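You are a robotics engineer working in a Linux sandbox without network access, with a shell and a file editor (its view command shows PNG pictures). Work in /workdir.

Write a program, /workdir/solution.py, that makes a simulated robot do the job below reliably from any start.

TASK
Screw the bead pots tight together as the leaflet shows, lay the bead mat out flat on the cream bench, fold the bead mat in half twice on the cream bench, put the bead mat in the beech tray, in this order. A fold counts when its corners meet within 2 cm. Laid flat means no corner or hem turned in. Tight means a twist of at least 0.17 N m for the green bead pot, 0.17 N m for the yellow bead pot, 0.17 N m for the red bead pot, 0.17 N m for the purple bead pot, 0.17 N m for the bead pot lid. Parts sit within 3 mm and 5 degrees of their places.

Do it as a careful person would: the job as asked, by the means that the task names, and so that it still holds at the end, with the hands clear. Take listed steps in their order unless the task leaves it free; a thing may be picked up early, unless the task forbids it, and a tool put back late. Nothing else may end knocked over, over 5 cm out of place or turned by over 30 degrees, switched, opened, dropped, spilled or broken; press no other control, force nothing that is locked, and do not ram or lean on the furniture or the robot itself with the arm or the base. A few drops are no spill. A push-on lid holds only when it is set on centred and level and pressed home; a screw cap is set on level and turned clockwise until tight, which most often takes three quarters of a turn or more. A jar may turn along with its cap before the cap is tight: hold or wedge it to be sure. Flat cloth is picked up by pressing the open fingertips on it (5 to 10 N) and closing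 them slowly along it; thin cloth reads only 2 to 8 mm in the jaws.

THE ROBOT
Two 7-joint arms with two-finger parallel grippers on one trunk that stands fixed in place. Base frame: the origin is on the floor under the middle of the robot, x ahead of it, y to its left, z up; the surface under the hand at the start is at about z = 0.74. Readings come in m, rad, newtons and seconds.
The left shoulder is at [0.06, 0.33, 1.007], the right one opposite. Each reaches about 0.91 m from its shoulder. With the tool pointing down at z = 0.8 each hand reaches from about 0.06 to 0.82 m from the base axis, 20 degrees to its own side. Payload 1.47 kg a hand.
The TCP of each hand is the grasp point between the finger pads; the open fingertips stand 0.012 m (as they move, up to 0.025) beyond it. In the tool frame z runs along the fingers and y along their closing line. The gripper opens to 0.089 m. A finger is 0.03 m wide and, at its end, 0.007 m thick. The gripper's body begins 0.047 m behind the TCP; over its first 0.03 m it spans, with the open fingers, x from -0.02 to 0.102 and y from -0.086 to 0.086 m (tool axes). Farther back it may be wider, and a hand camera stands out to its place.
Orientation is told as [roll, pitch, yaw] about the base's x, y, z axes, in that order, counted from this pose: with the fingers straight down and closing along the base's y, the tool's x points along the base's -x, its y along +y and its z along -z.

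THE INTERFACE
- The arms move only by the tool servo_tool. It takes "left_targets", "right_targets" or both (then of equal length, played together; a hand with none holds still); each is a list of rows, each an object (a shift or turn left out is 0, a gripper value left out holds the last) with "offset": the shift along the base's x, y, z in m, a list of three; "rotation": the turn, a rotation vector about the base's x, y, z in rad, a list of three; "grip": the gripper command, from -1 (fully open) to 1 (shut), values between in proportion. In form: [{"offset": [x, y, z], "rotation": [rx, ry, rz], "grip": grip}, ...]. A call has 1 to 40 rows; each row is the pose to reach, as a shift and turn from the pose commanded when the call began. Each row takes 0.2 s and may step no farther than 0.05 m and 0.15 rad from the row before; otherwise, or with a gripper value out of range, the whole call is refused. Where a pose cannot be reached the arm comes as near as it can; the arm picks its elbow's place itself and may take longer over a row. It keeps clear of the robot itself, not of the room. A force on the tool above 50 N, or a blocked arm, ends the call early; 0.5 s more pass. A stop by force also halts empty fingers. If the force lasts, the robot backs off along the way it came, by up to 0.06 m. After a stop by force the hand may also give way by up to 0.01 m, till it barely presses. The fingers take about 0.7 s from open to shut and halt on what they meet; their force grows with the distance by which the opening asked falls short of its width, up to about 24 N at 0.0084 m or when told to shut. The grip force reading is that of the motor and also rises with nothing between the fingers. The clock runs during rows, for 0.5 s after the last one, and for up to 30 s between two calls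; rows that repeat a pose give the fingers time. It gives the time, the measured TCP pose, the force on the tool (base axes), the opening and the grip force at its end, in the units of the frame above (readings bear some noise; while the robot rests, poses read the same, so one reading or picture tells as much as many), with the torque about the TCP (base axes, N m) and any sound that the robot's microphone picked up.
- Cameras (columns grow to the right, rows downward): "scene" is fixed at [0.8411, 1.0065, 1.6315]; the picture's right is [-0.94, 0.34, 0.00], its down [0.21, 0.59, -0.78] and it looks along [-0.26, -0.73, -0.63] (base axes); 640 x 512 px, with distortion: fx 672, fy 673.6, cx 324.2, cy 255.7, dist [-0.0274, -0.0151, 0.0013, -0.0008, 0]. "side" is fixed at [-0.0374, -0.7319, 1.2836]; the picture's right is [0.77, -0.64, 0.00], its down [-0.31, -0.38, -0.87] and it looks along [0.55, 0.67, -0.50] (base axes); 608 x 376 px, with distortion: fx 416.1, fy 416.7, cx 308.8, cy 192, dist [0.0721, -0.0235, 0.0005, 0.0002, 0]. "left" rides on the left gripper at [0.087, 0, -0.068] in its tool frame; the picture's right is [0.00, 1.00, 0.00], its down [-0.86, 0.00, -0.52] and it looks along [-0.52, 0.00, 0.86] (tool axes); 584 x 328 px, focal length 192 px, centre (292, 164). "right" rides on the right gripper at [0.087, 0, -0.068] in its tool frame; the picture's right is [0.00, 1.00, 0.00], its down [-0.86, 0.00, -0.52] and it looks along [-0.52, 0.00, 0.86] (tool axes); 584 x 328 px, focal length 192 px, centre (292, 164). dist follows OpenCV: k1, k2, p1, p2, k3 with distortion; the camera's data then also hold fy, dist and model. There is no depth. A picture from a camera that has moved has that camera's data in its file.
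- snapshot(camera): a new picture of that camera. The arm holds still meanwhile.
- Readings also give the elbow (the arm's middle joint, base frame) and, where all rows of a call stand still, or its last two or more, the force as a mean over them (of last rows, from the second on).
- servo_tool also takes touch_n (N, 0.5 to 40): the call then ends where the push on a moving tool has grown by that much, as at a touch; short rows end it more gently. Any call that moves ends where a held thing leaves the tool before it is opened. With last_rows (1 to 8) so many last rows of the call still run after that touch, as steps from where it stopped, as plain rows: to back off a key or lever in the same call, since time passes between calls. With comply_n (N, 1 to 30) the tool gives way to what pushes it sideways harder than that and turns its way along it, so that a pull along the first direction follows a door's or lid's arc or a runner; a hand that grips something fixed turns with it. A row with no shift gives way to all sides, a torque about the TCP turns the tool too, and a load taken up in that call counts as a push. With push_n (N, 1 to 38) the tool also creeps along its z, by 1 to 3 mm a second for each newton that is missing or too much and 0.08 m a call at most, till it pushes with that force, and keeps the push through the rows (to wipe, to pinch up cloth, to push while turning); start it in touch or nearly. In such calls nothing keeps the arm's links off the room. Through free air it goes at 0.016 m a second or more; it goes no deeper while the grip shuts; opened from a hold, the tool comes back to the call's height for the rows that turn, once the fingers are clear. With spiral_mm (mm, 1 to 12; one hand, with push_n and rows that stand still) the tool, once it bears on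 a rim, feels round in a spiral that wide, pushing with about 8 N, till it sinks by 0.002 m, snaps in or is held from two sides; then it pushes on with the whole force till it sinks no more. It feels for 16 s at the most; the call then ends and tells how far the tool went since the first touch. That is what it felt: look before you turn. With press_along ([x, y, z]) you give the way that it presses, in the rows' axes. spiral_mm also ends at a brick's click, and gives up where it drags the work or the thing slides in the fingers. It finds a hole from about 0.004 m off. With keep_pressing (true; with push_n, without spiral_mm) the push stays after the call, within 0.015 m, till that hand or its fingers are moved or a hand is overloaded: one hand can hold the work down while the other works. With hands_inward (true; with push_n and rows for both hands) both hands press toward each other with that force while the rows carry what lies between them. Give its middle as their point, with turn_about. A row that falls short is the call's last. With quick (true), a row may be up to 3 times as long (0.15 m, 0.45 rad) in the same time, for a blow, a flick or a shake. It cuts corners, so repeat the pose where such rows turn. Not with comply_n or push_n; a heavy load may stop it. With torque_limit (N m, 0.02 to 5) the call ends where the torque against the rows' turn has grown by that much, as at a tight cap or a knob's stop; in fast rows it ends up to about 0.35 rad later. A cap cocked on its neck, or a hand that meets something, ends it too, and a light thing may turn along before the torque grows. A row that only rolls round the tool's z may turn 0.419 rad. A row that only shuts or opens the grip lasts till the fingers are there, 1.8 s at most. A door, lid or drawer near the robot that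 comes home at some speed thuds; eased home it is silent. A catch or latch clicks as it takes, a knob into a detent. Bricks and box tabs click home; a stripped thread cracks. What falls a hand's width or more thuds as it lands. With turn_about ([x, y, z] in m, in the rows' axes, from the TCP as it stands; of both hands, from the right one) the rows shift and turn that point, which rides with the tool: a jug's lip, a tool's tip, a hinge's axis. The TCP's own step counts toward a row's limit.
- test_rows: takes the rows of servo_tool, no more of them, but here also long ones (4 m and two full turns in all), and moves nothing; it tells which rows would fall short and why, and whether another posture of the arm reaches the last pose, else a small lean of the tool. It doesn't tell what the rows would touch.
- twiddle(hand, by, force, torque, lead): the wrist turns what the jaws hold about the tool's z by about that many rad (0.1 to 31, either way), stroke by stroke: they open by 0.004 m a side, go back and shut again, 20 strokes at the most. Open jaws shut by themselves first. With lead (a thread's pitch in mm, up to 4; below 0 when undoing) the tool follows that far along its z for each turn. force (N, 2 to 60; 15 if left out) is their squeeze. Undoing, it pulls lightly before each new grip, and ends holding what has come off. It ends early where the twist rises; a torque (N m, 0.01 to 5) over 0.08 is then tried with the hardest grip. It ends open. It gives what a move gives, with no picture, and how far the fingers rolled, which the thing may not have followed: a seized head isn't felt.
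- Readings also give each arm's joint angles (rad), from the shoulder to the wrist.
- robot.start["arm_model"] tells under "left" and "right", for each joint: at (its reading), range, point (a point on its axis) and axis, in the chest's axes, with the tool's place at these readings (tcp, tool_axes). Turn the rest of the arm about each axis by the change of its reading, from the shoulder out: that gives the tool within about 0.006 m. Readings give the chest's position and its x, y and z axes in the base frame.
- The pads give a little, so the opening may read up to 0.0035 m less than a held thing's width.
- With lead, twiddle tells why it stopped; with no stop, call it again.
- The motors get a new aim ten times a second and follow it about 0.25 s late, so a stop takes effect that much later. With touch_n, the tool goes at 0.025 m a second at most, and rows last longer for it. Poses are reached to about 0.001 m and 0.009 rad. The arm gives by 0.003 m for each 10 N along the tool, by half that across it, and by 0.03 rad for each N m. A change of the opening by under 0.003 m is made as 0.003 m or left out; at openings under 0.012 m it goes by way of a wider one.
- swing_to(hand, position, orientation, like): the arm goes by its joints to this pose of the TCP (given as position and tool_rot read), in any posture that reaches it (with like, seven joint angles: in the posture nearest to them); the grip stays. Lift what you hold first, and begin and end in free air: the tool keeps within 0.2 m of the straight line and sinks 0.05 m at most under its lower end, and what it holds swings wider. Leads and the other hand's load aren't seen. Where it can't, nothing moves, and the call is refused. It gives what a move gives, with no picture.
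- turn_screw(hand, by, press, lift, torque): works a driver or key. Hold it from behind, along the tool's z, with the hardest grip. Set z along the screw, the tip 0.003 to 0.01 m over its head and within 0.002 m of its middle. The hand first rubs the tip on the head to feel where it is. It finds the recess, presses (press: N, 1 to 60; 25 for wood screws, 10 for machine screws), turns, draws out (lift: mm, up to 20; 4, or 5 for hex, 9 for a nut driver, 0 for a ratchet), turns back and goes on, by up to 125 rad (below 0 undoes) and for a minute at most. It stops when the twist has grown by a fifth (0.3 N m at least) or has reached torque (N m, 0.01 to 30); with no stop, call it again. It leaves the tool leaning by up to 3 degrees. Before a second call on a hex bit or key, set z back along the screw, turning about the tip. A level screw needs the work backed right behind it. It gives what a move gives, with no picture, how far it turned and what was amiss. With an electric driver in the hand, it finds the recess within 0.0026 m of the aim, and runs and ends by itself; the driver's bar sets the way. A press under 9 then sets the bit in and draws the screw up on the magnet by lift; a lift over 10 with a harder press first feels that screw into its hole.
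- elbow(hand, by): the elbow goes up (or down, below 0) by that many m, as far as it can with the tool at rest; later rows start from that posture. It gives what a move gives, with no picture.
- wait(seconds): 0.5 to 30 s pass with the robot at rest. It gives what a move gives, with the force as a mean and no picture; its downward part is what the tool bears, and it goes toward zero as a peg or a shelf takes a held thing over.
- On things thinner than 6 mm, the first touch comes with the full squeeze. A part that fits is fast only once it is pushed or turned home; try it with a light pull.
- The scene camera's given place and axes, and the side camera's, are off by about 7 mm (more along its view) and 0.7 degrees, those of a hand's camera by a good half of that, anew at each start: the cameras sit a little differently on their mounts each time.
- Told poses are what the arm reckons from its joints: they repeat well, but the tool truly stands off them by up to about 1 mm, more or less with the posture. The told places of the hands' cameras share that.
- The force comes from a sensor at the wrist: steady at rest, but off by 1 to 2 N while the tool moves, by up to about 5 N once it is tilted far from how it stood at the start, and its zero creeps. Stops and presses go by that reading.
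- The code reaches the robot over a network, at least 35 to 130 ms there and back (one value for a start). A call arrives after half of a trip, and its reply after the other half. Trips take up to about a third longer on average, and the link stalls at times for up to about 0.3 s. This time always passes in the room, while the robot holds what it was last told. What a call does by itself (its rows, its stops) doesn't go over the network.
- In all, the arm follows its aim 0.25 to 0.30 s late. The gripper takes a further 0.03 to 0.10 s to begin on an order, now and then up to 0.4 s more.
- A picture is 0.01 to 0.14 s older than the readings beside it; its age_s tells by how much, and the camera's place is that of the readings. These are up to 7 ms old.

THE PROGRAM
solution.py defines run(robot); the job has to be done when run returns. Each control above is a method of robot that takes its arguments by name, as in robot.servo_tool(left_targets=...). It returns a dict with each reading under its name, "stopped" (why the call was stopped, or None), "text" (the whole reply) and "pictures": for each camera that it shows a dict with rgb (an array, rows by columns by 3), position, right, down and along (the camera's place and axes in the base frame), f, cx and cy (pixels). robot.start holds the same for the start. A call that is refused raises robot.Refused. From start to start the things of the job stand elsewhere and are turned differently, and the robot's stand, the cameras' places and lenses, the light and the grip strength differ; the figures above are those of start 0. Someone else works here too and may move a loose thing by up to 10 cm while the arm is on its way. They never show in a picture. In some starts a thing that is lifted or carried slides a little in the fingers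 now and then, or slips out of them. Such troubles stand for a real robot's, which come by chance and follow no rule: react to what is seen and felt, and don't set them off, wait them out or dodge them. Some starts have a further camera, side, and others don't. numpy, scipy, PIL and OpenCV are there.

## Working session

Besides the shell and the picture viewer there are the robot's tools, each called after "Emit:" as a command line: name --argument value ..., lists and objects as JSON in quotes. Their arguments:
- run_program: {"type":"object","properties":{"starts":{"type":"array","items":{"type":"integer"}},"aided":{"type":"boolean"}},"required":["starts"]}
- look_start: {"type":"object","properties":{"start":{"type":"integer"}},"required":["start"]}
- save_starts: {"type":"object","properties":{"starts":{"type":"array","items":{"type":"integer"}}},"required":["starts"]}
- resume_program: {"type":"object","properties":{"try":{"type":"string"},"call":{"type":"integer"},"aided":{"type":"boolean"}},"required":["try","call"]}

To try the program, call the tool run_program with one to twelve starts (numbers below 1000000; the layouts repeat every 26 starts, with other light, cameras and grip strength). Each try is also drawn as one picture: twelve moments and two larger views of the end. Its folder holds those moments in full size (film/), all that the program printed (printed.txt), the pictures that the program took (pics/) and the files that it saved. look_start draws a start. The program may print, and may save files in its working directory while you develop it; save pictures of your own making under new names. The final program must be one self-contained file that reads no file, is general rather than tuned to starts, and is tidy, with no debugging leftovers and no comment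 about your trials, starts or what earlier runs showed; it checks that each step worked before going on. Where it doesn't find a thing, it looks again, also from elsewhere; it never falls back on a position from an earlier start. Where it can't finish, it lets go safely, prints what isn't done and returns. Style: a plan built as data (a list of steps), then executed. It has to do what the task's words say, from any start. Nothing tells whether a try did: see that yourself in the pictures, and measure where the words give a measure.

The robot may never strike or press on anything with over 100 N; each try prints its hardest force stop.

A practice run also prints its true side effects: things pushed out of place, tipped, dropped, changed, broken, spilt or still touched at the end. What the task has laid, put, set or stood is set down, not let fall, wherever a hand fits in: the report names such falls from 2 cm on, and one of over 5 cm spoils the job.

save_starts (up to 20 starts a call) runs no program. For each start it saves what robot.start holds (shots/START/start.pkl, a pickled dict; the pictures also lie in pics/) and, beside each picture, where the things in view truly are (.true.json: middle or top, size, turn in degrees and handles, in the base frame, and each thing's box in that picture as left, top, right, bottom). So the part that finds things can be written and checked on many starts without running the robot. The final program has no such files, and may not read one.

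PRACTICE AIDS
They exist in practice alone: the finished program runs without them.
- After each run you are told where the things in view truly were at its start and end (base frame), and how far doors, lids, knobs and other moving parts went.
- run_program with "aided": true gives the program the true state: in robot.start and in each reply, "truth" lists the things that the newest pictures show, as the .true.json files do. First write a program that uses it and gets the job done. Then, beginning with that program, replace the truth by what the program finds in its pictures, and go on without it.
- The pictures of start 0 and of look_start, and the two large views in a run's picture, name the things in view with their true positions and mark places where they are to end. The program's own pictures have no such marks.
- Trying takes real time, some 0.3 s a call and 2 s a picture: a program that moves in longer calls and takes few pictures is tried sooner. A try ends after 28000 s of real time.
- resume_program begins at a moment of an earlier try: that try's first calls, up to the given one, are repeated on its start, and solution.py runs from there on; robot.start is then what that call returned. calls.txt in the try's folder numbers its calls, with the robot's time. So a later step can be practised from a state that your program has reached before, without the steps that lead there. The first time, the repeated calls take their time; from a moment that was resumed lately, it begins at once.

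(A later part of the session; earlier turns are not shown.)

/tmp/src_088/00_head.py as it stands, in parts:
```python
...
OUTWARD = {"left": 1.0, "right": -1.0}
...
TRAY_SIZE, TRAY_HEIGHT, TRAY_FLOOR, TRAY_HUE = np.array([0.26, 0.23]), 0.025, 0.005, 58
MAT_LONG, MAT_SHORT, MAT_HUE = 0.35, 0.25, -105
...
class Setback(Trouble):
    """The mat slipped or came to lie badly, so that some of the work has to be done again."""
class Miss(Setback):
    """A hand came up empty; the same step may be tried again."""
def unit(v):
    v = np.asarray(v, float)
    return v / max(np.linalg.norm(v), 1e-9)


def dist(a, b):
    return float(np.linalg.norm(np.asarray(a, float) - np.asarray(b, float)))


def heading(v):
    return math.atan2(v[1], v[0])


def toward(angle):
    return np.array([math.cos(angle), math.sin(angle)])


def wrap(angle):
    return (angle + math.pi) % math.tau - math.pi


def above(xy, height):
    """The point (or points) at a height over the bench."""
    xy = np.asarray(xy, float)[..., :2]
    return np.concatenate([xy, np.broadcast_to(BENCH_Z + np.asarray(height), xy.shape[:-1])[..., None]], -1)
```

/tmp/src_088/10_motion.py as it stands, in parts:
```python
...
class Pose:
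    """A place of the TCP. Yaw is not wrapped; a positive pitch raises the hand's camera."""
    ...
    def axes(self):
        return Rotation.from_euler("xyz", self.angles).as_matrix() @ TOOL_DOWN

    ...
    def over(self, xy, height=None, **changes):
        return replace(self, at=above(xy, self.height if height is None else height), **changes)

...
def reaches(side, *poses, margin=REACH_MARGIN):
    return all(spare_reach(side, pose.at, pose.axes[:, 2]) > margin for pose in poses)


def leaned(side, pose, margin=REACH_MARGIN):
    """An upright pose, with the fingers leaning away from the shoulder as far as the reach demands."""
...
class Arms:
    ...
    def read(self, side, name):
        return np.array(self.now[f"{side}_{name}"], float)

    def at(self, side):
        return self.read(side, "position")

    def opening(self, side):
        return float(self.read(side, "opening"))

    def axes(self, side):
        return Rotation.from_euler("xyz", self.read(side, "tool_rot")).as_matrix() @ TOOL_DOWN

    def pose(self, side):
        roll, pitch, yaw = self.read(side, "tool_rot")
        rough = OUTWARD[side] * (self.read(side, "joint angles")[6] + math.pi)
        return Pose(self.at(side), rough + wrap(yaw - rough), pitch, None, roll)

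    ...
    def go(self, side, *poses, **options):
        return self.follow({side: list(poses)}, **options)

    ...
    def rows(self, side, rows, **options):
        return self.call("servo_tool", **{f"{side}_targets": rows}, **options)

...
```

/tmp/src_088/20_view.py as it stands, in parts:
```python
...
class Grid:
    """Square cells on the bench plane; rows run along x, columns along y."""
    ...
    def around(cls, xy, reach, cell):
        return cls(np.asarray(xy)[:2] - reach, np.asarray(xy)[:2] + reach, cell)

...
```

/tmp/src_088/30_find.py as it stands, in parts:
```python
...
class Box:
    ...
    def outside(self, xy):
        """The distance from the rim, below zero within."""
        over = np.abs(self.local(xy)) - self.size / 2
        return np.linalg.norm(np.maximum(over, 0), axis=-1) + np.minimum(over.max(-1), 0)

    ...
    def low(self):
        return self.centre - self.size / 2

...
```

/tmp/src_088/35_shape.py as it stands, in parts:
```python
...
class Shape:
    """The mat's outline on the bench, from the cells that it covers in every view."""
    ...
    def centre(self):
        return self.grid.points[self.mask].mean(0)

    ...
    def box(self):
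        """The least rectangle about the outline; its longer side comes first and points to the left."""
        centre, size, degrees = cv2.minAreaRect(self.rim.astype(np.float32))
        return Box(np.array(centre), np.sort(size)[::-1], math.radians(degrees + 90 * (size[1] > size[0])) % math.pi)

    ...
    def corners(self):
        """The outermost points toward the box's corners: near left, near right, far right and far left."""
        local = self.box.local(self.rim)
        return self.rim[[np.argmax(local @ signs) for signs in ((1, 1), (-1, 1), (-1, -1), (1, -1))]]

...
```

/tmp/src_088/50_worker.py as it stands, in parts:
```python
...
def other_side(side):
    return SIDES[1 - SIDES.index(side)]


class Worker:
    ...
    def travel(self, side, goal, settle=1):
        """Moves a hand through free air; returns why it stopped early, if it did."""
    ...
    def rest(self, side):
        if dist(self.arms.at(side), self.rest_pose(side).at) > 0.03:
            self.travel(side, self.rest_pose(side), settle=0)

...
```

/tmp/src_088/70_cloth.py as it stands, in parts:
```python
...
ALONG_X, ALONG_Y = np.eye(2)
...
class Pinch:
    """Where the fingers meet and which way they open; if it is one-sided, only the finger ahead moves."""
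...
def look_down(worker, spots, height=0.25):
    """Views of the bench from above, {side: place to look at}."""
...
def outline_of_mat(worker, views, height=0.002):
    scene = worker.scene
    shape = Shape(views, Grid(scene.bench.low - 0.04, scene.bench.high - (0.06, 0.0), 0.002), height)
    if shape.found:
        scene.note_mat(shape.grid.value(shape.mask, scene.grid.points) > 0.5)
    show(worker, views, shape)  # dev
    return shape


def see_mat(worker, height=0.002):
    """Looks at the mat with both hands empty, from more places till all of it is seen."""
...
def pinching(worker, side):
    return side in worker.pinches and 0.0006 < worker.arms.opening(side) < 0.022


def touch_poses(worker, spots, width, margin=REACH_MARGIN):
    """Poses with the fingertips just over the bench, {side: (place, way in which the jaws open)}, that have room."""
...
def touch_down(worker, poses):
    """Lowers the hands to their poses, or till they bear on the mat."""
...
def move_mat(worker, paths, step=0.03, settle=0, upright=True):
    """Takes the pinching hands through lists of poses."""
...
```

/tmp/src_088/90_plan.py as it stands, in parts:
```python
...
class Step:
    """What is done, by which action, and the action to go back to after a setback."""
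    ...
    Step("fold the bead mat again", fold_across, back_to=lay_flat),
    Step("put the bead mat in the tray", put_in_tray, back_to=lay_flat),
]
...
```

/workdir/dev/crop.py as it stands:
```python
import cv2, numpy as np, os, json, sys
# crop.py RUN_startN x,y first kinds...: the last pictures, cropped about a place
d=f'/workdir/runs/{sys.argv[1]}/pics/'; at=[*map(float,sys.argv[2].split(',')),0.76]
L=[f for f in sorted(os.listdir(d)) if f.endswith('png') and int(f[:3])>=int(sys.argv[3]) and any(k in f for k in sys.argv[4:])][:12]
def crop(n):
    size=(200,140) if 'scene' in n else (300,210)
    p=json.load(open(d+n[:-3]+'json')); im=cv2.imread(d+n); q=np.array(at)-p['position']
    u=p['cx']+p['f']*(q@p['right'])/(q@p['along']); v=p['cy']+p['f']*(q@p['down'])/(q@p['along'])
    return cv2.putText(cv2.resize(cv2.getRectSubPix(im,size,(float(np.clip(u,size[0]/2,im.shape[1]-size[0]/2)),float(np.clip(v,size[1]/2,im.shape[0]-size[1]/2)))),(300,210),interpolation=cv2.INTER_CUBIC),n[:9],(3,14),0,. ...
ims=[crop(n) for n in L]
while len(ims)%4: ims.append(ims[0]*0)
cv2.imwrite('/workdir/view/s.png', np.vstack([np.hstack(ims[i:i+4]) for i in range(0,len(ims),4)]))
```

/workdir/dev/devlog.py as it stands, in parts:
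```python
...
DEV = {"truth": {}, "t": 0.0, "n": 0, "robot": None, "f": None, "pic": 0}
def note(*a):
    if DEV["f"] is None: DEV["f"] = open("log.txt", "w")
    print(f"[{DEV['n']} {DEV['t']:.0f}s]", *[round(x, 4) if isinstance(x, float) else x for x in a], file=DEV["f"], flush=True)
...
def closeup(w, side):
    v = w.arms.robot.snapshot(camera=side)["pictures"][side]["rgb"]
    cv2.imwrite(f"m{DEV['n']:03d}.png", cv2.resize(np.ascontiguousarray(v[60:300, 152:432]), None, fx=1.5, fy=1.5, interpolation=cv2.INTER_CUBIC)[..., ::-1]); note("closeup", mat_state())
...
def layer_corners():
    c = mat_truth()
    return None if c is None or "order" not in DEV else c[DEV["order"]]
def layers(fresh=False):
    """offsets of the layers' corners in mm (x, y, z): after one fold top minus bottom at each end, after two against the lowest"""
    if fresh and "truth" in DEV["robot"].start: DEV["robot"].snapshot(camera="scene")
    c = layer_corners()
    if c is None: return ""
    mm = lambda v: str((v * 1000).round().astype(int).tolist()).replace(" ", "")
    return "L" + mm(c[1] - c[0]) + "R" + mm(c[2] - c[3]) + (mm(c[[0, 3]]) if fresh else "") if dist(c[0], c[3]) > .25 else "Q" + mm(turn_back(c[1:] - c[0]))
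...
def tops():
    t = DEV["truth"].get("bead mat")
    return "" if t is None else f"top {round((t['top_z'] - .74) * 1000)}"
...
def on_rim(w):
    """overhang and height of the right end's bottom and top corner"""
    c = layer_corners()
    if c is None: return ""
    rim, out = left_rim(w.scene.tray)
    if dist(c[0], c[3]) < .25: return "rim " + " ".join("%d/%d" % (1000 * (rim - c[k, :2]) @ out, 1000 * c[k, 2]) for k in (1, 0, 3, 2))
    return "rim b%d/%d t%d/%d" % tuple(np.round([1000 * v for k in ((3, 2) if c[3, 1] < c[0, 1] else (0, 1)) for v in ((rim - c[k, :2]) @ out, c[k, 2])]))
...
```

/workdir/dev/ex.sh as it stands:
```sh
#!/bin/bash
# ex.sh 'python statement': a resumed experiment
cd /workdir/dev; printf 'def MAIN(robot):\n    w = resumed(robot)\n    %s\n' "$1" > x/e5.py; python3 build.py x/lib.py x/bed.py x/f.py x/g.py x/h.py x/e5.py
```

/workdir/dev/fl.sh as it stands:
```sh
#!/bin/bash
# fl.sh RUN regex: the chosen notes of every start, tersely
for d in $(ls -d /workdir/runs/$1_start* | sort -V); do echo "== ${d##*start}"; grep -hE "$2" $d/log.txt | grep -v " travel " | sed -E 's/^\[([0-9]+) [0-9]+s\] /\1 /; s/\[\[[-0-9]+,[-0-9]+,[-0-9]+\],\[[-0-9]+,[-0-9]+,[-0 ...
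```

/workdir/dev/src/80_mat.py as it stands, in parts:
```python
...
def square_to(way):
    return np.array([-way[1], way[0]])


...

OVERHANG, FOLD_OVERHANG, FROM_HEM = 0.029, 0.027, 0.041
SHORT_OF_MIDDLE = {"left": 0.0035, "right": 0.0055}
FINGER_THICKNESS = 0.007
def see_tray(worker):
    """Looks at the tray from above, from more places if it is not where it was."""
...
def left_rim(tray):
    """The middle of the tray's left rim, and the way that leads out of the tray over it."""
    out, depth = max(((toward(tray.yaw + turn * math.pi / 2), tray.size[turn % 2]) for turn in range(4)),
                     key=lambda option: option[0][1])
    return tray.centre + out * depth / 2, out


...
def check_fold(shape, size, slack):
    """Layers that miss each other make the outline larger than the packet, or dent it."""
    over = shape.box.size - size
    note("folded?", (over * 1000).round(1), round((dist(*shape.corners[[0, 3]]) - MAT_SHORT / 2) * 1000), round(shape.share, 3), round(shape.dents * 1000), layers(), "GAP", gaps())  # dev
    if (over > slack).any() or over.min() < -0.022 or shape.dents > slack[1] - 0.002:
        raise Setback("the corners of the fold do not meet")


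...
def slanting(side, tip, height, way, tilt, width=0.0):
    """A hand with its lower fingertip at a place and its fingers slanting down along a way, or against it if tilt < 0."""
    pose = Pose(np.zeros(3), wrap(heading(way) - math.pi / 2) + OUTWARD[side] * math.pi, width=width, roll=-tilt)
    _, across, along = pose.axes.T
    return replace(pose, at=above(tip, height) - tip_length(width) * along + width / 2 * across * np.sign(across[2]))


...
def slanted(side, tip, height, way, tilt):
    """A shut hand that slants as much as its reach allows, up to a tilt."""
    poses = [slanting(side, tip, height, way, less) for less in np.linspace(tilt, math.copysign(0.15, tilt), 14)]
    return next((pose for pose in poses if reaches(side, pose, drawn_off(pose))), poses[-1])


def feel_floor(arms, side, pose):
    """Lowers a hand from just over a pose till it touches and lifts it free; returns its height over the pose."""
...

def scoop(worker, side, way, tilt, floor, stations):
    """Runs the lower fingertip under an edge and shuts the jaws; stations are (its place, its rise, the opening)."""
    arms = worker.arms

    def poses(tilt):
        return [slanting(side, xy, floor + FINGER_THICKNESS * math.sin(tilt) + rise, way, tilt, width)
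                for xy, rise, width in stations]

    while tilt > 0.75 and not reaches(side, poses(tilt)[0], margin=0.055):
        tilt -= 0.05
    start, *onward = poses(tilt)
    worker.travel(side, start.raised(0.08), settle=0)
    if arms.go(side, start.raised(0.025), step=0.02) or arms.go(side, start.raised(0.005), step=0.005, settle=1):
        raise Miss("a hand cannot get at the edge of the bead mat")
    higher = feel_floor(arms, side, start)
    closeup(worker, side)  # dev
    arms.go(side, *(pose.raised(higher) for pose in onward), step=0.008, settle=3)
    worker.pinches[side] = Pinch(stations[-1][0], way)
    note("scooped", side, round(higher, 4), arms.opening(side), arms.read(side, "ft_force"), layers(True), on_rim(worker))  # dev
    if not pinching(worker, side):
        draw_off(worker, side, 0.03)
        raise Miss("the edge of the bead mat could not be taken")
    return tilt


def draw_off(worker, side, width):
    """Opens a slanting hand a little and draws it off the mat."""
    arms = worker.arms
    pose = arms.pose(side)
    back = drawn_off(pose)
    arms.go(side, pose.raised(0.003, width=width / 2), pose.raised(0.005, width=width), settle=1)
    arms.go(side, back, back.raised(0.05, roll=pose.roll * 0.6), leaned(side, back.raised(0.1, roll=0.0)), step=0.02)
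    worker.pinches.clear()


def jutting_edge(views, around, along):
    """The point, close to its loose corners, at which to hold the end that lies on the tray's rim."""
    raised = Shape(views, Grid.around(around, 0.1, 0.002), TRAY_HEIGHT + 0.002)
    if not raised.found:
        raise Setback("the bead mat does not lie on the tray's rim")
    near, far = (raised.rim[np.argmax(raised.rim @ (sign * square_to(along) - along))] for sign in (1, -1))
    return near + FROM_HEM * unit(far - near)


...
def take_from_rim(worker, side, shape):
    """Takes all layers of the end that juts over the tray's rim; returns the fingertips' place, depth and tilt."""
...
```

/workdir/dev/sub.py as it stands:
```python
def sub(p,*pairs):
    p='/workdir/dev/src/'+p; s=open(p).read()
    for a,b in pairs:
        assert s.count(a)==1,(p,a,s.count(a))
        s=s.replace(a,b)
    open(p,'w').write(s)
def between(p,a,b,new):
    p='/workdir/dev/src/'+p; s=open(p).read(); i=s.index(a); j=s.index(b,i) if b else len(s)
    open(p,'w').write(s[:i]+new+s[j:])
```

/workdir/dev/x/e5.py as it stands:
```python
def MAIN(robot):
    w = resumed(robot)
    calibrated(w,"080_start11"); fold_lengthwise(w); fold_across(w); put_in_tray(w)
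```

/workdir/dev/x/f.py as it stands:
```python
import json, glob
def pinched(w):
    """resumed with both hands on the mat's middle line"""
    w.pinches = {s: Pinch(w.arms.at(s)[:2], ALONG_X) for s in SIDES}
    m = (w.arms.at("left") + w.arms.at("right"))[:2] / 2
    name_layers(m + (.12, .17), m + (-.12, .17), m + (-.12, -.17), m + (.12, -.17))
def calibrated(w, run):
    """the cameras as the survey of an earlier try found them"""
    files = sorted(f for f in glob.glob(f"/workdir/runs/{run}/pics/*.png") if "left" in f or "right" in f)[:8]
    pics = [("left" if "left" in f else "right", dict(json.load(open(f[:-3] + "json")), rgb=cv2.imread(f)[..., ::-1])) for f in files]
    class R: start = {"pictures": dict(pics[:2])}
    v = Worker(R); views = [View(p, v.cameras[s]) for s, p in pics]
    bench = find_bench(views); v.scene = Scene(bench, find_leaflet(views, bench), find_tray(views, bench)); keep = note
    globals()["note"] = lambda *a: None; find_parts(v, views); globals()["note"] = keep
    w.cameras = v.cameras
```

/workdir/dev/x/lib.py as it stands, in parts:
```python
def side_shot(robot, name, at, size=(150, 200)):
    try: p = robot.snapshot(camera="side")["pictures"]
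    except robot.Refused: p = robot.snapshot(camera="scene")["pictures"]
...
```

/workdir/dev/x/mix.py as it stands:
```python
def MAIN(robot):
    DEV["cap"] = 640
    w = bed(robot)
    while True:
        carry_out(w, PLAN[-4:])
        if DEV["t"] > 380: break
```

```bash
cd /workdir/dev; cat > x/t.py <<'EOF'
def probe(w):
    a = w.arms
    w.rest("left")
    w.travel("right", Pose(above((0.36, -0.05), 0.15), -math.pi / 2))
    now = a.pose("right")
    for x0 in (0.237, 0.287, 0.387):
        for y in (-0.15, -0.05, 0.05, 0.15):
            out = []
            for way in (0.0, 0.35):
                for tilt in (0.5, 0.65, 0.8, 0.95):
                    p = slanting("right", np.array([x0 - 0.04, y]), -0.02, toward(way), tilt, 0.05)
                    p = replace(p, yaw=p.yaw + (math.pi if p.yaw < -4 else 0), roll=p.roll * (-1 if p.yaw < -4 else 1))
                    rot = Rotation.from_matrix(p.axes @ now.axes.T).as_rotvec()
                    r = a.robot.test_rows(right_targets=[{"offset": list(p.at - now.at), "rotation": list(rot)}])
                    if x0 == 0.237 and y == -0.15 and way == 0 and tilt in (0.5, 0.95): print(p.yaw, r["text"][:400])
                    out.append("." if "short" not in r["text"] or "No row" in r["text"] or "no row" in r["text"] else "X")
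            print(x0, y, "".join(out))
EOF
printf 'def MAIN(robot):\n    w = resumed(robot)\n    probe(w)\n' > x/e5.py; python3 build.py x/lib.py x/bed.py x/f.py x/g.py x/t.py x/e5.py; ./fl.sh 088 'lopsided|drawn' 100 | paste -sd' ' | sed 's/== /\n/g' | sed -E 's/rim b[-0-9/]+ t[-0-9/]+//g' | cut -c1-200; ./fl.sh 078 'ironed|off Q|folded\?.*Q' 100 | grep -v "^==" | head -24
```

```text
2 274 lopsided [5. 8.] [-4,3] 277 drawn L[-8,2,7]R[-13,1,10]  
3 
5 214 lopsided [3. 3.] [7,0] 217 drawn L[5,-3,15]R[-6,-1,6]  
6 216 lopsided [16. 1.] [16,4] 219 drawn L[22,10,0]R[0,17,16]  
8 144 lopsided [6. 5.] [-4,3] 147 drawn L[-6,4,2]R[-10,4,7]  272 lopsided [10. 7.] [-5,3] 275 drawn L[-6,0,3]R[-4,2,10]  
13 195 lopsided [7. 6.] [1,1] 198 drawn L[-1,7,3]R[1,11,2]  
16 
17 154 lopsided [15. 0.] [4,6] 157 drawn L[12,10,3]R[-6,14,7]  
19 254 lopsided [15. 4.] [14,6] 257 drawn L[22,8,-2]R[-7,14,27]  
20 
23 
25 257 lopsided [4. 7.] [-2,-5] 260 drawn L[-6,-11,9]R[5,-5,1] 
467 off Q[[-5,-4,1],[-3,-4,5],[-2,-10,7]] top 17
475 ironed Q[[-4,-4,1],[-3,-4,4],[-1,-10,7]]
480 folded? [2.6 5.3] 0.259 5 Q[[-4,-4,1],[-3,-4,4],[-1,-10,7]] GAP 12
451 off Q[[7,-11,15],[8,-2,10],[12,-155,4]] top 31
459 ironed Q[[-2,-7,13],[5,0,7],[11,-155,4]]
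463 folded? [35.1 20.9] 0.297 17 Q[[-2,-7,13],[5,0,7],[11,-155,4]] GAP 155
245 off Q[[-5,-3,4],[-1,-3,8],[6,-4,10]] top 17
254 ironed Q[[-5,-2,3],[-1,-1,6],[6,-3,7]]
259 folded? [1.8 4.4] 0.254 5 Q[[-5,-2,3],[-1,-1,6],[6,-3,7]] GAP 12
265 off Q[[2,-4,6],[5,-3,7],[6,-8,8]] top 18
273 ironed Q[[3,-4,5],[5,-3,6],[7,-8,7]]
278 folded? [2.3 8. ] 0.262 5 Q[[3,-4,5],[5,-3,6],[7,-8,7]] GAP 13
156 folded? [1. 7.2] 0.52 5 Q[[0,0,0],[0,0,0],[0,0,0]] GAP 194
176 off Q[[1,11,1],[-7,6,1],[2,12,6]] top 36
184 ironed Q[[0,11,1],[-7,6,1],[2,11,6]]
189 folded? [1.1 5.2] 0.253 12 Q[[0,11,1],[-7,6,1],[2,11,6]] GAP 13
217 folded? [11.8 3.8] 0.265 7 Q[[0,9,2],[-6,5,2],[-8,0,6]] GAP 13
370 off Q[[-6,1,1],[-1,-1,11],[3,-5,12]] top 17
378 ironed Q[[-6,1,2],[-1,0,8],[2,-4,10]]
383 folded? [2. 5.8] 0.261 5 Q[[-6,1,2],[-1,0,8],[2,-4,10]] GAP 12
473 off Q[[-6,6,1],[-6,2,7],[0,0,17]] top 30
481 ironed Q[[-6,6,1],[-6,2,8],[-2,0,15]]
485 folded? [4.7 7.6] 0.268 6 Q[[-6,6,1],[-6,2,8],[-2,0,15]] GAP 16
181 off Q[[-3,-7,1],[6,5,0],[5,3,11]] top 20
```

Emit:
resume_program --try "080_start11" --call 134 --aided true

```text
start 11: the program ran to its end; ended at 277 s after 103 calls; force stops 0; side effects: none; picture: runs/089_start11/film.png
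truly, at the start (base frame, m): blue bead pot middle [0.634, -0.041, 0.756], turned 82.0 degrees; green bead pot middle [0.413, -0.046, 0.756], turned -60.0 degrees; yellow bead pot middle [0.555, 0.132, 0.756], turned -67.0 degrees; red bead pot middle [0.584, 0.042, 0.756], turned 88.0 degrees; purple bead pot middle [0.526, -0.113, 0.756], turned 71.0 degrees; bead pot lid middle [0.619, 0.237, 0.747], turned -8.0 degrees; bead mat middle [0.47, 0.307, 0.758], its own corners [[0.419, 0.42, 0.754], [0.502, 0.33, 0.75], [0.48, 0.265, 0.771], [0.494, 0.382, 0.741]], 26% lying open; cream bench top [0.587, -0.04, 0.74], turned -90.0 degrees; beech tray top [0.48, -0.381, 0.745], turned -86.0 degrees; beech tray middle [0.48, -0.381, 0.752], turned -86.0 degrees; bead pot leaflet middle [0.781, -0.04, 0.873], turned -90.0 degrees
truly, at the end (base frame, m): blue bead pot middle [0.533, -0.63, 0.756], turned 10.0 degrees; green bead pot middle [0.658, -0.626, 0.756], turned -45.0 degrees; yellow bead pot middle [0.694, 0.525, 0.756], turned -43.0 degrees; red bead pot middle [0.633, 0.526, 0.756], turned 93.0 degrees; purple bead pot middle [0.597, -0.626, 0.756], turned 70.0 degrees; bead pot lid middle [0.571, 0.527, 0.747], turned -51.0 degrees; bead mat middle [0.426, -0.012, 0.741], its own corners [[0.287, 0.158, 0.741], [0.306, -0.194, 0.741], [0.555, -0.182, 0.756], [0.541, 0.17, 0.741]], 100% lying open; cream bench top [0.587, -0.04, 0.74], turned -90.0 degrees; beech tray top [0.48, -0.381, 0.745], turned -86.0 degrees; beech tray middle [0.48, -0.381, 0.752], turned -86.0 degrees; bead pot leaflet middle [0.781, -0.04, 0.873], turned -90.0 degrees
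-1.5707963267948966 every row is in reach
-1.5707963267948966 right hand would fall short: row 1 (row 1: the arm would meet the robot's body; short by 0.011 m and 0.052 rad; no clear posture reaches the last pose from here; it does with the tool turned by [0.0, 0.262, 0.0] rad about the base axes)
0.237 -0.15 ...X..XX
0.237 -0.05 ...X...X
0.237 0.05 ...X...X
0.237 0.15 ...X...X
0.287 -0.15 ........
0.287 -0.05 ........
0.287 0.05 ........
0.287 0.15 ........
0.387 -0.15 ........
0.387 -0.05 ........
0.387 0.05 ........
0.387 0.15 ........
```

```bash
cd /workdir/dev; cat > /tmp/e.py <<'EOF'
from sub import *
between('80_mat.py', 'def scoop(', 'def draw_off(', '''def scoop(worker, side, way, tilt, stations, on_floor):
    """Runs the lower fingertip under an edge and shuts the jaws; stations are (its place, its height, the opening)."""
    arms = worker.arms

    def poses(tilt):
        return [slanting(side, xy, height + FINGER_THICKNESS * math.sin(tilt), way, tilt, width)
                for xy, height, width in stations]

    while tilt > 0.75 and not reaches(side, poses(tilt)[0], margin=0.055):
        tilt -= 0.05
    start, *onward = poses(tilt)
    worker.travel(side, start.raised(0.085 - stations[0][1]), settle=0)
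    if arms.go(side, start.raised(0.025), step=0.02) or arms.go(side, start.raised(0.005), step=0.005, settle=1):
        raise Miss("a hand cannot get at the edge of the bead mat")
    higher = feel_floor(arms, side, start) if on_floor else 0.0
    closeup(worker, side)  # dev
    arms.go(side, *(pose.raised(higher) for pose in onward), step=0.008, settle=3)
    worker.pinches[side] = Pinch(stations[-1][0], way)
    note("scooped", side, round(higher, 4), arms.opening(side), arms.read(side, "ft_force"), layers(True), on_rim(worker))  # dev
    if not pinching(worker, side):
        draw_off(worker, side, 0.03)
        raise Miss("the edge of the bead mat could not be taken")
    return tilt


''')
between('80_mat.py', 'def jutting_edge(', None, '''def take_from_rim(worker, side, strip):
    """Takes both layers of the end that juts over the tray's rim; returns the fingertips' place and tilt."""
    rim, out = left_rim(worker.scene.tray)
    along = toward(strip.box.yaw)
    views = look_down(worker, {"right": strip.corners[1] + 0.05 * ALONG_X}, 0.16)
    raised = Shape(views, Grid.around(rim, 0.16, 0.002), TRAY_HEIGHT + 0.002)
    if not raised.found:
        raise Miss("the bead mat no longer lies on the tray's rim")
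    near, far = (raised.rim[np.argmax(raised.rim @ (sign * square_to(along) - along))] for sign in (1, -1))
    edge = near + FROM_HEM * unit(far - near)
    depth = min((rim - edge) @ out / (along @ out) - 0.0105, 0.022)
    note("end", "depth", depth, on_rim(worker))  # dev
    if depth < -0.002:
        raise Setback("the bead mat does not jut over the tray's rim")
    tip = edge + depth * along
    worker.rest(other_side(side))
    stations = [(edge - 0.015 * along, TRAY_FLOOR, 0.052), *((tip, TRAY_FLOOR + rise, width) for rise, width in (
        (0.0, 0.052), (0.006, 0.04), (0.012, 0.027), (0.015, 0.014), (0.016, 0.0)))]
    return tip, scoop(worker, side, along, 0.98, stations, on_floor=True)


def fold_across(worker):
    """Turns the end that lies on the tray's rim over like a page, onto the other end."""
    strip = see_mat(worker)
    check_fold(strip, (MAT_LONG, MAT_SHORT / 2), (0.028, 0.02))
    along, (near, _, _, far) = toward(strip.box.yaw), strip.corners
    goal = near + (FROM_HEM - 0.003) * unit(far - near)
    side = "right" if reaches("right", slanted("right", goal - 0.02 * along, 0.02, along, -0.8)) else "left"
    tip, tilt = take_from_rim(worker, side, strip)
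    goal = goal - (MAT_LONG - dist(tip, goal) - 0.001) * along
    last = slanted(side, goal, 0.02, along, -0.85).roll
    turn = [slanting(side, tip + (goal - tip) * (1 - math.cos(math.pi * share)) / 2,
                     0.03 - 0.009 * share + 0.115 * math.sin(math.pi * share), along,
                     tilt - (tilt + last) * share) for share in np.linspace(0.1, 1, 10)]
    move_mat(worker, {side: [worker.arms.pose(side).raised(0.012), *turn]}, step=0.02, settle=1, upright=False)
    note("turned", last, layers(True))  # dev
    draw_off(worker, side, 0.016)
    note("off", layers(True), tops())  # dev
    worker.rest("right")
    corner = near + 0.02 * unit(far - near)
    iron(worker, "left", corner - 0.085 * along, corner)
    worker.scene.mat_at = goal - 0.07 * along


def iron(worker, side, start, end):
    """Brushes along just over the packet with shut fingertips, which lays a curled hem down, and presses that flat."""
    arms = worker.arms
    pose = touch_poses(worker, {side: (start, unit(end - start))}, 0.0)[side].raised(0.008)
    touch_down(worker, {side: pose})
    arms.go(side, leaned(side, pose.over(end)), step=0.012)
    arms.rows(side, [{}] * 8, push_n=8)
    arms.go(side, arms.pose(side).raised(0.01), arms.pose(side).raised(0.07), step=0.02)
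    note("ironed", layers(True))  # dev


def slide_to_edge(worker):
    """Slides the packet under two fingertips till its loose hems jut over the bench's edge."""
    arms, scene = worker.arms, worker.scene
    packet = see_mat(worker)
    check_fold(packet, (MAT_LONG / 2, MAT_SHORT / 2), (0.016, 0.016))
    middle, along = packet.box.centre, toward(packet.box.yaw)
    end = np.array([scene.bench.low[0] - EDGE_OVERHANG + packet.box.size[1] / 2, max(middle[1], -0.12)])
    turn = wrap(math.pi / 2 - packet.box.yaw)
    worker.rest("left")
    touch_down(worker, {"right": touch_poses(worker, {"right": (middle, along)}, 0.07)["right"].raised(0.003)})
    shares = np.linspace(0, 1, 3 + int(dist(middle, end) / 0.012))
    arms.rows("right", [{}] * 5 + [{"offset": [*(share * (end - middle)), 0.0], "rotation": [0, 0, share * turn]}
                                   for share in (*shares, 1, 1)], push_n=5)
    arms.go("right", arms.pose("right").raised(0.01), arms.pose("right").raised(0.07), step=0.02)
    DEV["turn"] = turn  # dev
    note("slid", layers(True), tops())  # dev
    scene.mat_at = end


def take_from_edge(worker):
    """Takes all layers of the packet where they jut over the bench's edge; returns how deep they lie in the jaws."""
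    packet, bench_edge = see_mat(worker), worker.scene.bench.low[0]
    open_end, closed_end = packet.corners[:2]
    edge = open_end + FROM_CORNERS * unit(closed_end - open_end)
    depth = min(bench_edge - edge[0] - 0.007, 0.028)
    note("end", "depth", depth, bench_edge, DEV["truth"].get("cream bench", {}).get("centre"), edge, layer_corners())  # dev
    if depth < 0.012:
        raise Miss("the bead mat does not jut over the bench's edge", slide_to_edge)
    tip = edge + depth * ALONG_X
    worker.rest("left")
    stations = [(edge - 0.018 * ALONG_X, -0.032, 0.062), *((tip, *stage) for stage in (
        (-0.032, 0.062), (-0.02, 0.045), (-0.011, 0.028), (-0.006, 0.014), (-0.005, 0.0)))]
    return depth, scoop(worker, "right", ALONG_X, min(0.75 + 4 * (bench_edge - 0.237), 0.95), stations, on_floor=False)


def put_in_tray(worker):
    """Hangs the packet by its loose hems and lays it in the tray, trailing."""
    tray = see_tray(worker)
    _, out = left_rim(tray)
    depth, tilt = take_from_edge(worker)
    tip = worker.pinches["right"].xy
    middle = tray.centre + square_to(out) * (np.clip(tray.centre[0] - 0.52, 0, 0.02) + FROM_CORNERS - MAT_LONG / 4)
    stations = [(tip, 0.03, ALONG_X, tilt), (tip + 0.02 * ALONG_X, 0.1, ALONG_X, 0.6), (tip + 0.05 * ALONG_X, 0.16, ALONG_X, 0.45),
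                (middle - 0.04 * out, 0.16, -out, 0.45), (middle - 0.075 * out, 0.125, -out, 0.5),
                (middle - 0.035 * out, 0.095, -out, 0.7), (middle + 0.02 * out, 0.04, -out, 0.95),
                (middle + (MAT_SHORT / 4 - depth) * out, 0.026, -out, 0.95)]
    DEV["turn"] = DEV.get("turn", 0) + heading(-out)  # dev
    move_mat(worker, {"right": [slanting("right", *station) for station in stations[:3]]}, 0.02, upright=False)  # dev
    note("hung", layers(True), tops()); closeup(worker, "right"); stations = stations[3:]  # dev
    move_mat(worker, {"right": [slanting("right", *station) for station in stations]}, 0.02, 1, upright=False)
    note("laid", worker.arms.read("right", "ft_force"), layers(True))  # dev
    draw_off(worker, "right", 0.02)
    worker.scene.mat_at = tray.centre
    shape = see_mat(worker, TRAY_FLOOR + 0.004)
    note("in tray", tray.outside(shape.rim).max())  # dev
    check_fold(shape, (MAT_LONG / 2, MAT_SHORT / 2), (0.015, 0.015))
    if tray.outside(shape.rim).max() > 0:
        raise Setback("the bead mat hangs over the tray's rim")
''')
sub('80_mat.py', ('OVERHANG, FOLD_OVERHANG, FROM_HEM = 0.029, 0.027, 0.041', 'OVERHANG, FROM_HEM = 0.03, 0.048\nEDGE_OVERHANG, FROM_CORNERS = 0.036, 0.07'),
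 ('''    pose = Pose(np.zeros(3), wrap(heading(way) - math.pi / 2) + OUTWARD[side] * math.pi, width=width, roll=-tilt)
''', '''    sign = 1 if way[1] < 0.5 else -1
    pose = Pose(np.zeros(3), heading(way) - math.pi / 2 + OUTWARD[side] * math.pi * (sign < 0), width=width, roll=sign * tilt)
'''),
 ('raise Miss("the bead mat does not jut over the bench\'s edge", slide_to_edge)', 'raise Miss("the bead mat does not jut over the bench\'s edge")'))
sub('70_cloth.py', ('Grid(scene.bench.low - 0.04, scene', 'Grid(scene.bench.low - (0.06, 0.04), scene'))
sub('90_plan.py', ('    Step("put the bead mat in the tray"', '    Step("slide the bead mat to the bench\'s edge", slide_to_edge, back_to=lay_flat),\n    Step("put the bead mat in the tray"'))
EOF
PYTHONPATH=. python3 /tmp/e.py; sed -i 's/PLAN\[-4:\]/PLAN[-5:]/' x/mix.py; cat src/35_shape.py | sed -n 30,111p; grep -n "class Box" -A22 src/*.py | cut -d- -f2- | cut -c1-150; ./ex.sh 'calibrated(w,"080_start11"); match_order([[-4,2,2],[0,-1,3],[4,-3,19]]); slide_to_edge(w); put_in_tray(w)'; python3 ck.py
```

```text
        covered = cv2.GaussianBlur(np.where(self.unseen, 0, share).astype(np.float32), (0, 0), 0.7) > 0.5
        self.mask = ndimage.binary_fill_holes(largest_patch(covered))
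        self.share = self.mask.sum() * grid.cell ** 2 / (MAT_LONG * MAT_SHORT)
        contours = cv2.findContours(self.mask.astype(np.uint8), cv2.RETR_EXTERNAL, cv2.CHAIN_APPROX_NONE)[0]
        self.rim = grid.place(contours[0][:, 0, ::-1]) if contours else np.zeros((1, 2))

    @property
    def found(self):
        return self.share > 0.1

    @property
    def whole(self):
        """Whether the views show the mat and all of its rim."""
        return self.found and (ndimage.binary_dilation(self.mask, iterations=2) & self.unseen).sum() < 12

    @property
    def centre(self):
        return self.grid.points[self.mask].mean(0)

    @property
    def box(self):
        """The least rectangle about the outline; its longer side comes first and points to the left."""
        centre, size, degrees = cv2.minAreaRect(self.rim.astype(np.float32))
        return Box(np.array(centre), np.sort(size)[::-1], math.radians(degrees + 90 * (size[1] > size[0])) % math.pi)

    @property
    def corners(self):
        """The outermost points toward the box's corners: near left, near right, far right and far left."""
        local = self.box.local(self.rim)
        return self.rim[[np.argmax(local @ signs) for signs in ((1, 1), (-1, 1), (-1, -1), (1, -1))]]

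    @property
    def nose(self):
        """Where the outline ends on the right, in line with the middle of the box."""
        box = self.box
        local = box.local(self.rim)
        return box.place((local[np.abs(local[:, 1]) < 0.015, 0].min(), 0.0))

    @property
    def lacks(self):
        """By how much the sides are shorter than the mat's: near, right, far and left."""
        return np.tile((MAT_LONG, MAT_SHORT), 2) - np.linalg.norm(self.corners - np.roll(self.corners, -1, 0), axis=1)

    @property
    def diagonal_lacks(self):
        """The same for the diagonal that starts at each corner."""
        return MAT_DIAGONAL - np.linalg.norm(self.corners - np.roll(self.corners, 2, 0), axis=1)

    @property
    def shortfall(self):
        return np.maximum(self.lacks, 0).sum()

    @property
    def dents(self):
        """How far the outline strays from the straight lines between its corners."""
        quad = self.corners.astype(np.float32)
        return max(abs(cv2.pointPolygonTest(quad, tuple(point), True)) for point in self.rim)

    @property
    def blunt(self):
        """Which of the corners are not sharp, as one is that is turned in."""
        sharp = self.tips(widest=1.95)
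        return np.array([not any(dist(tip.xy, corner) < 0.01 for tip in sharp) for corner in self.corners])

    def tips(self, span=0.03, widest=2.3):
        """The outline's corners, the sharpest first."""
        count = round(span / self.grid.cell / 1.1)
        ahead, behind = (np.roll(self.rim, shift, 0) - self.rim for shift in (-count, count))
        angles = (np.arctan2(*behind.T[::-1]) - np.arctan2(*ahead.T[::-1])) % math.tau
        if cv2.contourArea(self.rim.astype(np.float32), oriented=True) < 0:
            angles = math.tau - angles
        angles = ndimage.gaussian_filter1d(angles, 1.0, mode="wrap")
        sharpest = (angles == ndimage.minimum_filter1d(angles, 2 * count - 1, mode="wrap")) & (angles < widest)
        return [Tip(self.rim[i], np.array([unit(ahead[i]), unit(behind[i])]))
                for i in sorted(np.flatnonzero(sharpest), key=lambda i: angles[i])]


def largest_patch(mask):
    labels, count = ndimage.label(mask)
    return labels == 1 + np.argmax(np.bincount(labels.ravel(), minlength=2)[1:]) if count else mask


src/30_find.py:4:class Box:
5-    """A rectangle on the bench plane; the first of its sizes runs along its yaw."""
6-    centre: np.ndarray
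7-    size: np.ndarray
8-    yaw: float = 0.0
9-
10-    def local(self, xy):
11-        return (np.asarray(xy)[..., :2] - self.centre) @ np.array([toward(self.yaw), toward(self.yaw + math.pi / 2)]).T
12-
13-    def outside(self, xy):
14-        """The distance from the rim, below zero within."""
15-        over = np.abs(self.local(xy)) - self.size / 2
16-        return np.linalg.norm(np.maximum(over, 0), axis=-1) + np.minimum(over.max(-1), 0)
17-
18-    def place(self, local):
19-        return self.centre + np.asarray(local) @ np.array([toward(self.yaw), toward(self.yaw + math.pi / 2)])
20-
21-    @property
22-    def corners(self):
23-        return self.place(np.array([(1, 1), (-1, 1), (-1, -1), (1, -1)]) * self.size / 2)
24-
25-    @property
26-    def low(self):
undefined set()
```

Emit:
resume_program --try "083_start11" --call 197 --aided true

```text
start 11: the program ran to its end; ended at 432 s after 31 calls; force stops 0; side effects: none; picture: runs/090_start11/film.png
truly, at the start (base frame, m): blue bead pot middle [0.634, -0.041, 0.756], turned 82.0 degrees; green bead pot middle [0.413, -0.046, 0.756], turned -60.0 degrees; yellow bead pot middle [0.555, 0.132, 0.756], turned -67.0 degrees; red bead pot middle [0.584, 0.042, 0.756], turned 88.0 degrees; purple bead pot middle [0.526, -0.113, 0.756], turned 71.0 degrees; bead pot lid middle [0.619, 0.237, 0.747], turned -8.0 degrees; bead mat middle [0.47, 0.307, 0.758], its own corners [[0.419, 0.42, 0.754], [0.502, 0.33, 0.75], [0.48, 0.265, 0.771], [0.494, 0.382, 0.741]], 26% lying open; cream bench top [0.587, -0.04, 0.74], turned -90.0 degrees; beech tray top [0.48, -0.381, 0.745], turned -86.0 degrees; beech tray middle [0.48, -0.381, 0.752], turned -86.0 degrees; bead pot leaflet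 middle [0.781, -0.04, 0.873], turned -90.0 degrees
truly, at the end (base frame, m): blue bead pot middle [0.533, -0.63, 0.756], turned 10.0 degrees; green bead pot middle [0.658, -0.626, 0.756], turned -45.0 degrees; yellow bead pot middle [0.694, 0.525, 0.756], turned -43.0 degrees; red bead pot middle [0.633, 0.526, 0.756], turned 93.0 degrees; purple bead pot middle [0.597, -0.626, 0.756], turned 70.0 degrees; bead pot lid middle [0.571, 0.527, 0.747], turned -51.0 degrees; bead mat middle [0.316, -0.035, 0.743], its own corners [[0.255, 0.052, 0.737], [0.259, 0.048, 0.74], [0.26, 0.047, 0.756], [0.26, 0.05, 0.737]], 27% lying open; cream bench top [0.587, -0.04, 0.74], turned -90.0 degrees; beech tray top [0.48, -0.382, 0.745], turned -86.0 degrees; beech tray middle [0.48, -0.382, 0.752], turned -86.0 degrees
<run_path>.Miss: a hand cannot get at the edge of the bead mat
```

```bash
cd /workdir/dev; ./fl.sh 090 'folded\?|scooped|SETBACK|slid|hung|end depth|laid \[|in tray' 260; rm -f ../view/s.png; python3 crop.py 090_start11 0.33,-0.08 240 scene right
```

```text
== 11
9 folded? [4.9 8.1] -1 0.266 4 Q[[-4,2,2],[0,-1,3],[4,-3,19]] GAP 20
16 slid Q[[-5,2,0],[-1,-2,3],[0,-3,19]] top 16
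25 end depth 0.0214 0.287 None [ 0.2586 -0.016 ] [[ 0.26 0.05 -0.003]
```

View /workdir/view/s.png

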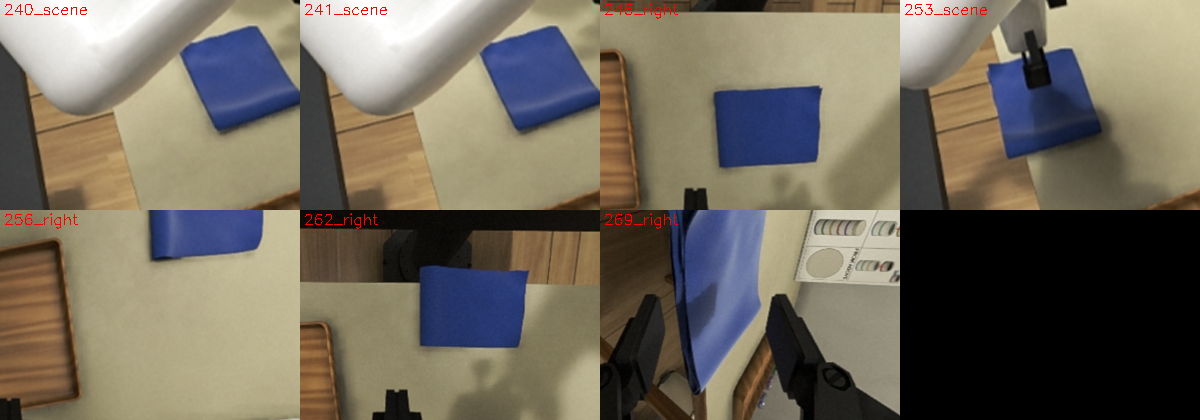

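```bash
cd /workdir/dev; tail -12 /workdir/runs/090_start11/log.txt | cut -c1-420
```

```text
[25 420s] travel left [([0.3, 0.51, 0.97], 0.9)]
[26 425s]    travel end [-0.0271  0.244   1.278 ] [-0.744 -0.599  0.087  2.571  0.052  1.168 -2.93 ]
[26 425s] travel right [([0.242, -0.016, 0.868], -1.6)]
[27 430s]    travel end [ 0.0459 -0.315   1.304 ] [ 1.133 -0.14   0.377  2.698 -1.215  0.988  0.874]
[29 432s]   ! servo_tool None ["right hand out of reach, approached as far as the arm can: row 1 (row 1: the arm would meet the robot's body; short by 0.004 m and 0.0 rad)"]
[29 432s] n depth, scoop(worker, "right", ALONG_X, min(0.75 + 4 * (bench_edge - 0.237), 0.95), stations, on_floor=False)
                  ~~~~~^^^^^^^^^^^^^^^^^^^^^^^^^^^^^^^^^^^^^^^^^^^^^^^^^^^^^^^^^^^^^^^^^^^^^^^^^^^^^^^^^^^^^^^^^^^^^^^^
  File "solution.py", line 2145, in scoop
    raise Miss("a hand cannot get at the edge of the bead mat")
<run_path>.Miss: a hand cannot get at the edge of the bead mat

[31 432s] END B[533,-630,16]/0  top[0, 0]/0 open 0.27 top 16 d01,23,03,12,02,13 [6, 19, 5, 16, 20, 4] [[255,52,-3],[259,48,0],[260,47,16],[260,50,-3]] GAP 20 cpu 10.1621
```

```bash
cd /workdir/dev; cat > /tmp/e.py <<'EOF'
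from sub import *
sub('80_mat.py', ('''    while tilt > 0.75 and not reaches(side, poses(tilt)[0], margin=0.055):
        tilt -= 0.05
    start, *onward = poses(tilt)
    worker.travel(side, start.raised(0.085 - stations[0][1]), settle=0)
    if arms.go(side, start.raised(0.025), step=0.02) or arms.go(side, start.raised(0.005), step=0.005, settle=1):
        raise Miss("a hand cannot get at the edge of the bead mat")
''', '''    while tilt > 0.75 and not reaches(side, poses(tilt)[0], margin=0.055):
        tilt -= 0.05
    for tilt in (tilt, tilt - 0.12, tilt - 0.24):
        start, *onward = poses(tilt)
        worker.travel(side, start.raised(0.085 - stations[0][1]), settle=0)
        if not (arms.go(side, start.raised(0.025), step=0.02) or arms.go(side, start.raised(0.005), step=0.005, settle=1)):
            break
        arms.go(side, arms.pose(side).over(arms.at(side), 0.11), step=0.02)
    else:
        raise Miss("a hand cannot get at the edge of the bead mat")
'''),
 ('''[(edge - 0.018 * ALONG_X, -0.032, 0.062), *((tip, *stage) for stage in (
        (-0.032, 0.062), (-0.02, 0.045), (-0.011, 0.028), (-0.006, 0.014), (-0.005, 0.0)))]''',
  '''[(edge - 0.016 * ALONG_X, -0.03, 0.062), *((tip, *stage) for stage in (
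        (-0.03, 0.062), (-0.018, 0.045), (-0.01, 0.028), (-0.006, 0.014), (-0.005, 0.0)))]'''),
 ('min(0.75 + 4 * (bench_edge - 0.237), 0.95)', 'min(0.65 + 3.5 * (bench_edge - 0.237), 0.98)'),
 ('0.036, 0.07', '0.039, 0.07'))
EOF
PYTHONPATH=. python3 /tmp/e.py; ./ex.sh 'calibrated(w,"080_start11"); match_order([[-4,2,2],[0,-1,3],[4,-3,19]]); slide_to_edge(w); put_in_tray(w)'; python3 ck.py
```

```text
undefined set()
```

Emit:
resume_program --try "083_start11" --call 197 --aided true

```text
start 11: the program ran to its end; ended at 465 s after 50 calls; force stops 0; side effects: none; picture: runs/091_start11/film.png
truly, at the start (base frame, m): blue bead pot middle [0.634, -0.041, 0.756], turned 82.0 degrees; green bead pot middle [0.413, -0.046, 0.756], turned -60.0 degrees; yellow bead pot middle [0.555, 0.132, 0.756], turned -67.0 degrees; red bead pot middle [0.584, 0.042, 0.756], turned 88.0 degrees; purple bead pot middle [0.526, -0.113, 0.756], turned 71.0 degrees; bead pot lid middle [0.619, 0.237, 0.747], turned -8.0 degrees; bead mat middle [0.47, 0.307, 0.758], its own corners [[0.419, 0.42, 0.754], [0.502, 0.33, 0.75], [0.48, 0.265, 0.771], [0.494, 0.382, 0.741]], 26% lying open; cream bench top [0.587, -0.04, 0.74], turned -90.0 degrees; beech tray top [0.48, -0.381, 0.745], turned -86.0 degrees; beech tray middle [0.48, -0.381, 0.752], turned -86.0 degrees; bead pot leaflet middle [0.781, -0.04, 0.873], turned -90.0 degrees
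truly, at the end (base frame, m): blue bead pot middle [0.533, -0.63, 0.756], turned 10.0 degrees; green bead pot middle [0.658, -0.626, 0.756], turned -45.0 degrees; yellow bead pot middle [0.694, 0.525, 0.756], turned -43.0 degrees; red bead pot middle [0.633, 0.526, 0.756], turned 93.0 degrees; purple bead pot middle [0.597, -0.626, 0.756], turned 70.0 degrees; bead pot lid middle [0.571, 0.527, 0.747], turned -51.0 degrees; bead mat middle [0.487, -0.353, 0.753], its own corners [[0.558, -0.276, 0.746], [0.559, -0.286, 0.749], [0.559, -0.289, 0.764], [0.56, -0.294, 0.746]], 26% lying open; cream bench top [0.587, -0.04, 0.74], turned -90.0 degrees; beech tray top [0.481, -0.368, 0.745], turned -85.0 degrees; beech tray middle [0.481, -0.368, 0.752], turned -85.0 degrees; bead pot leaflet middle [0.781, -0.04, 0.873], turned -90.0 degrees
```

```bash
cd /workdir/dev; ./fl.sh 091 'folded\?|scooped|SETBACK|slid|hung|end depth|laid \[|in tray| ! ' 200; rm -f ../view/s.png; python3 crop.py 091_start11 0.4,-0.25 266 scene right
```

```text
== 11
9 folded? [4.9 7.8] -1 0.266 5 Q[[-4,2,2],[0,-1,3],[4,-3,19]] GAP 20
16 slid Q[[-4,2,0],[-1,-1,4],[-3,-2,18]] top 14
25 end depth 0.0266 0.287 None [ 0.2534 -0.02 ] [[ 0.256 0.049 -0.008]
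30 ! servo_tool None ["right hand out of reach,approached as far as the arm can: row 4 (row 4: the arm would meet the robot's body; short by 0.007 m and 0 rad)"]
37 scooped right 0 0.0099 [-2. -2.3 6.3] Q[[0,4,2],[-4,1,18],[22,5,51]] rim -323/-4 -319/-6 -321/45 -320/12
39 hung Q[[-4,-1,0],[-9,7,24],[-14,33,33]] top 202
42 laid [-0.3 -3.6 9.9] Q[[-9,-4,2],[-6,9,28],[13,12,51]]
48 in tray -0.0179
48 folded? [-3. 5.5] 1 0.249 6 Q[[-18,-2,0],[-8,-1,3],[-5,-1,18]] GAP 22
```

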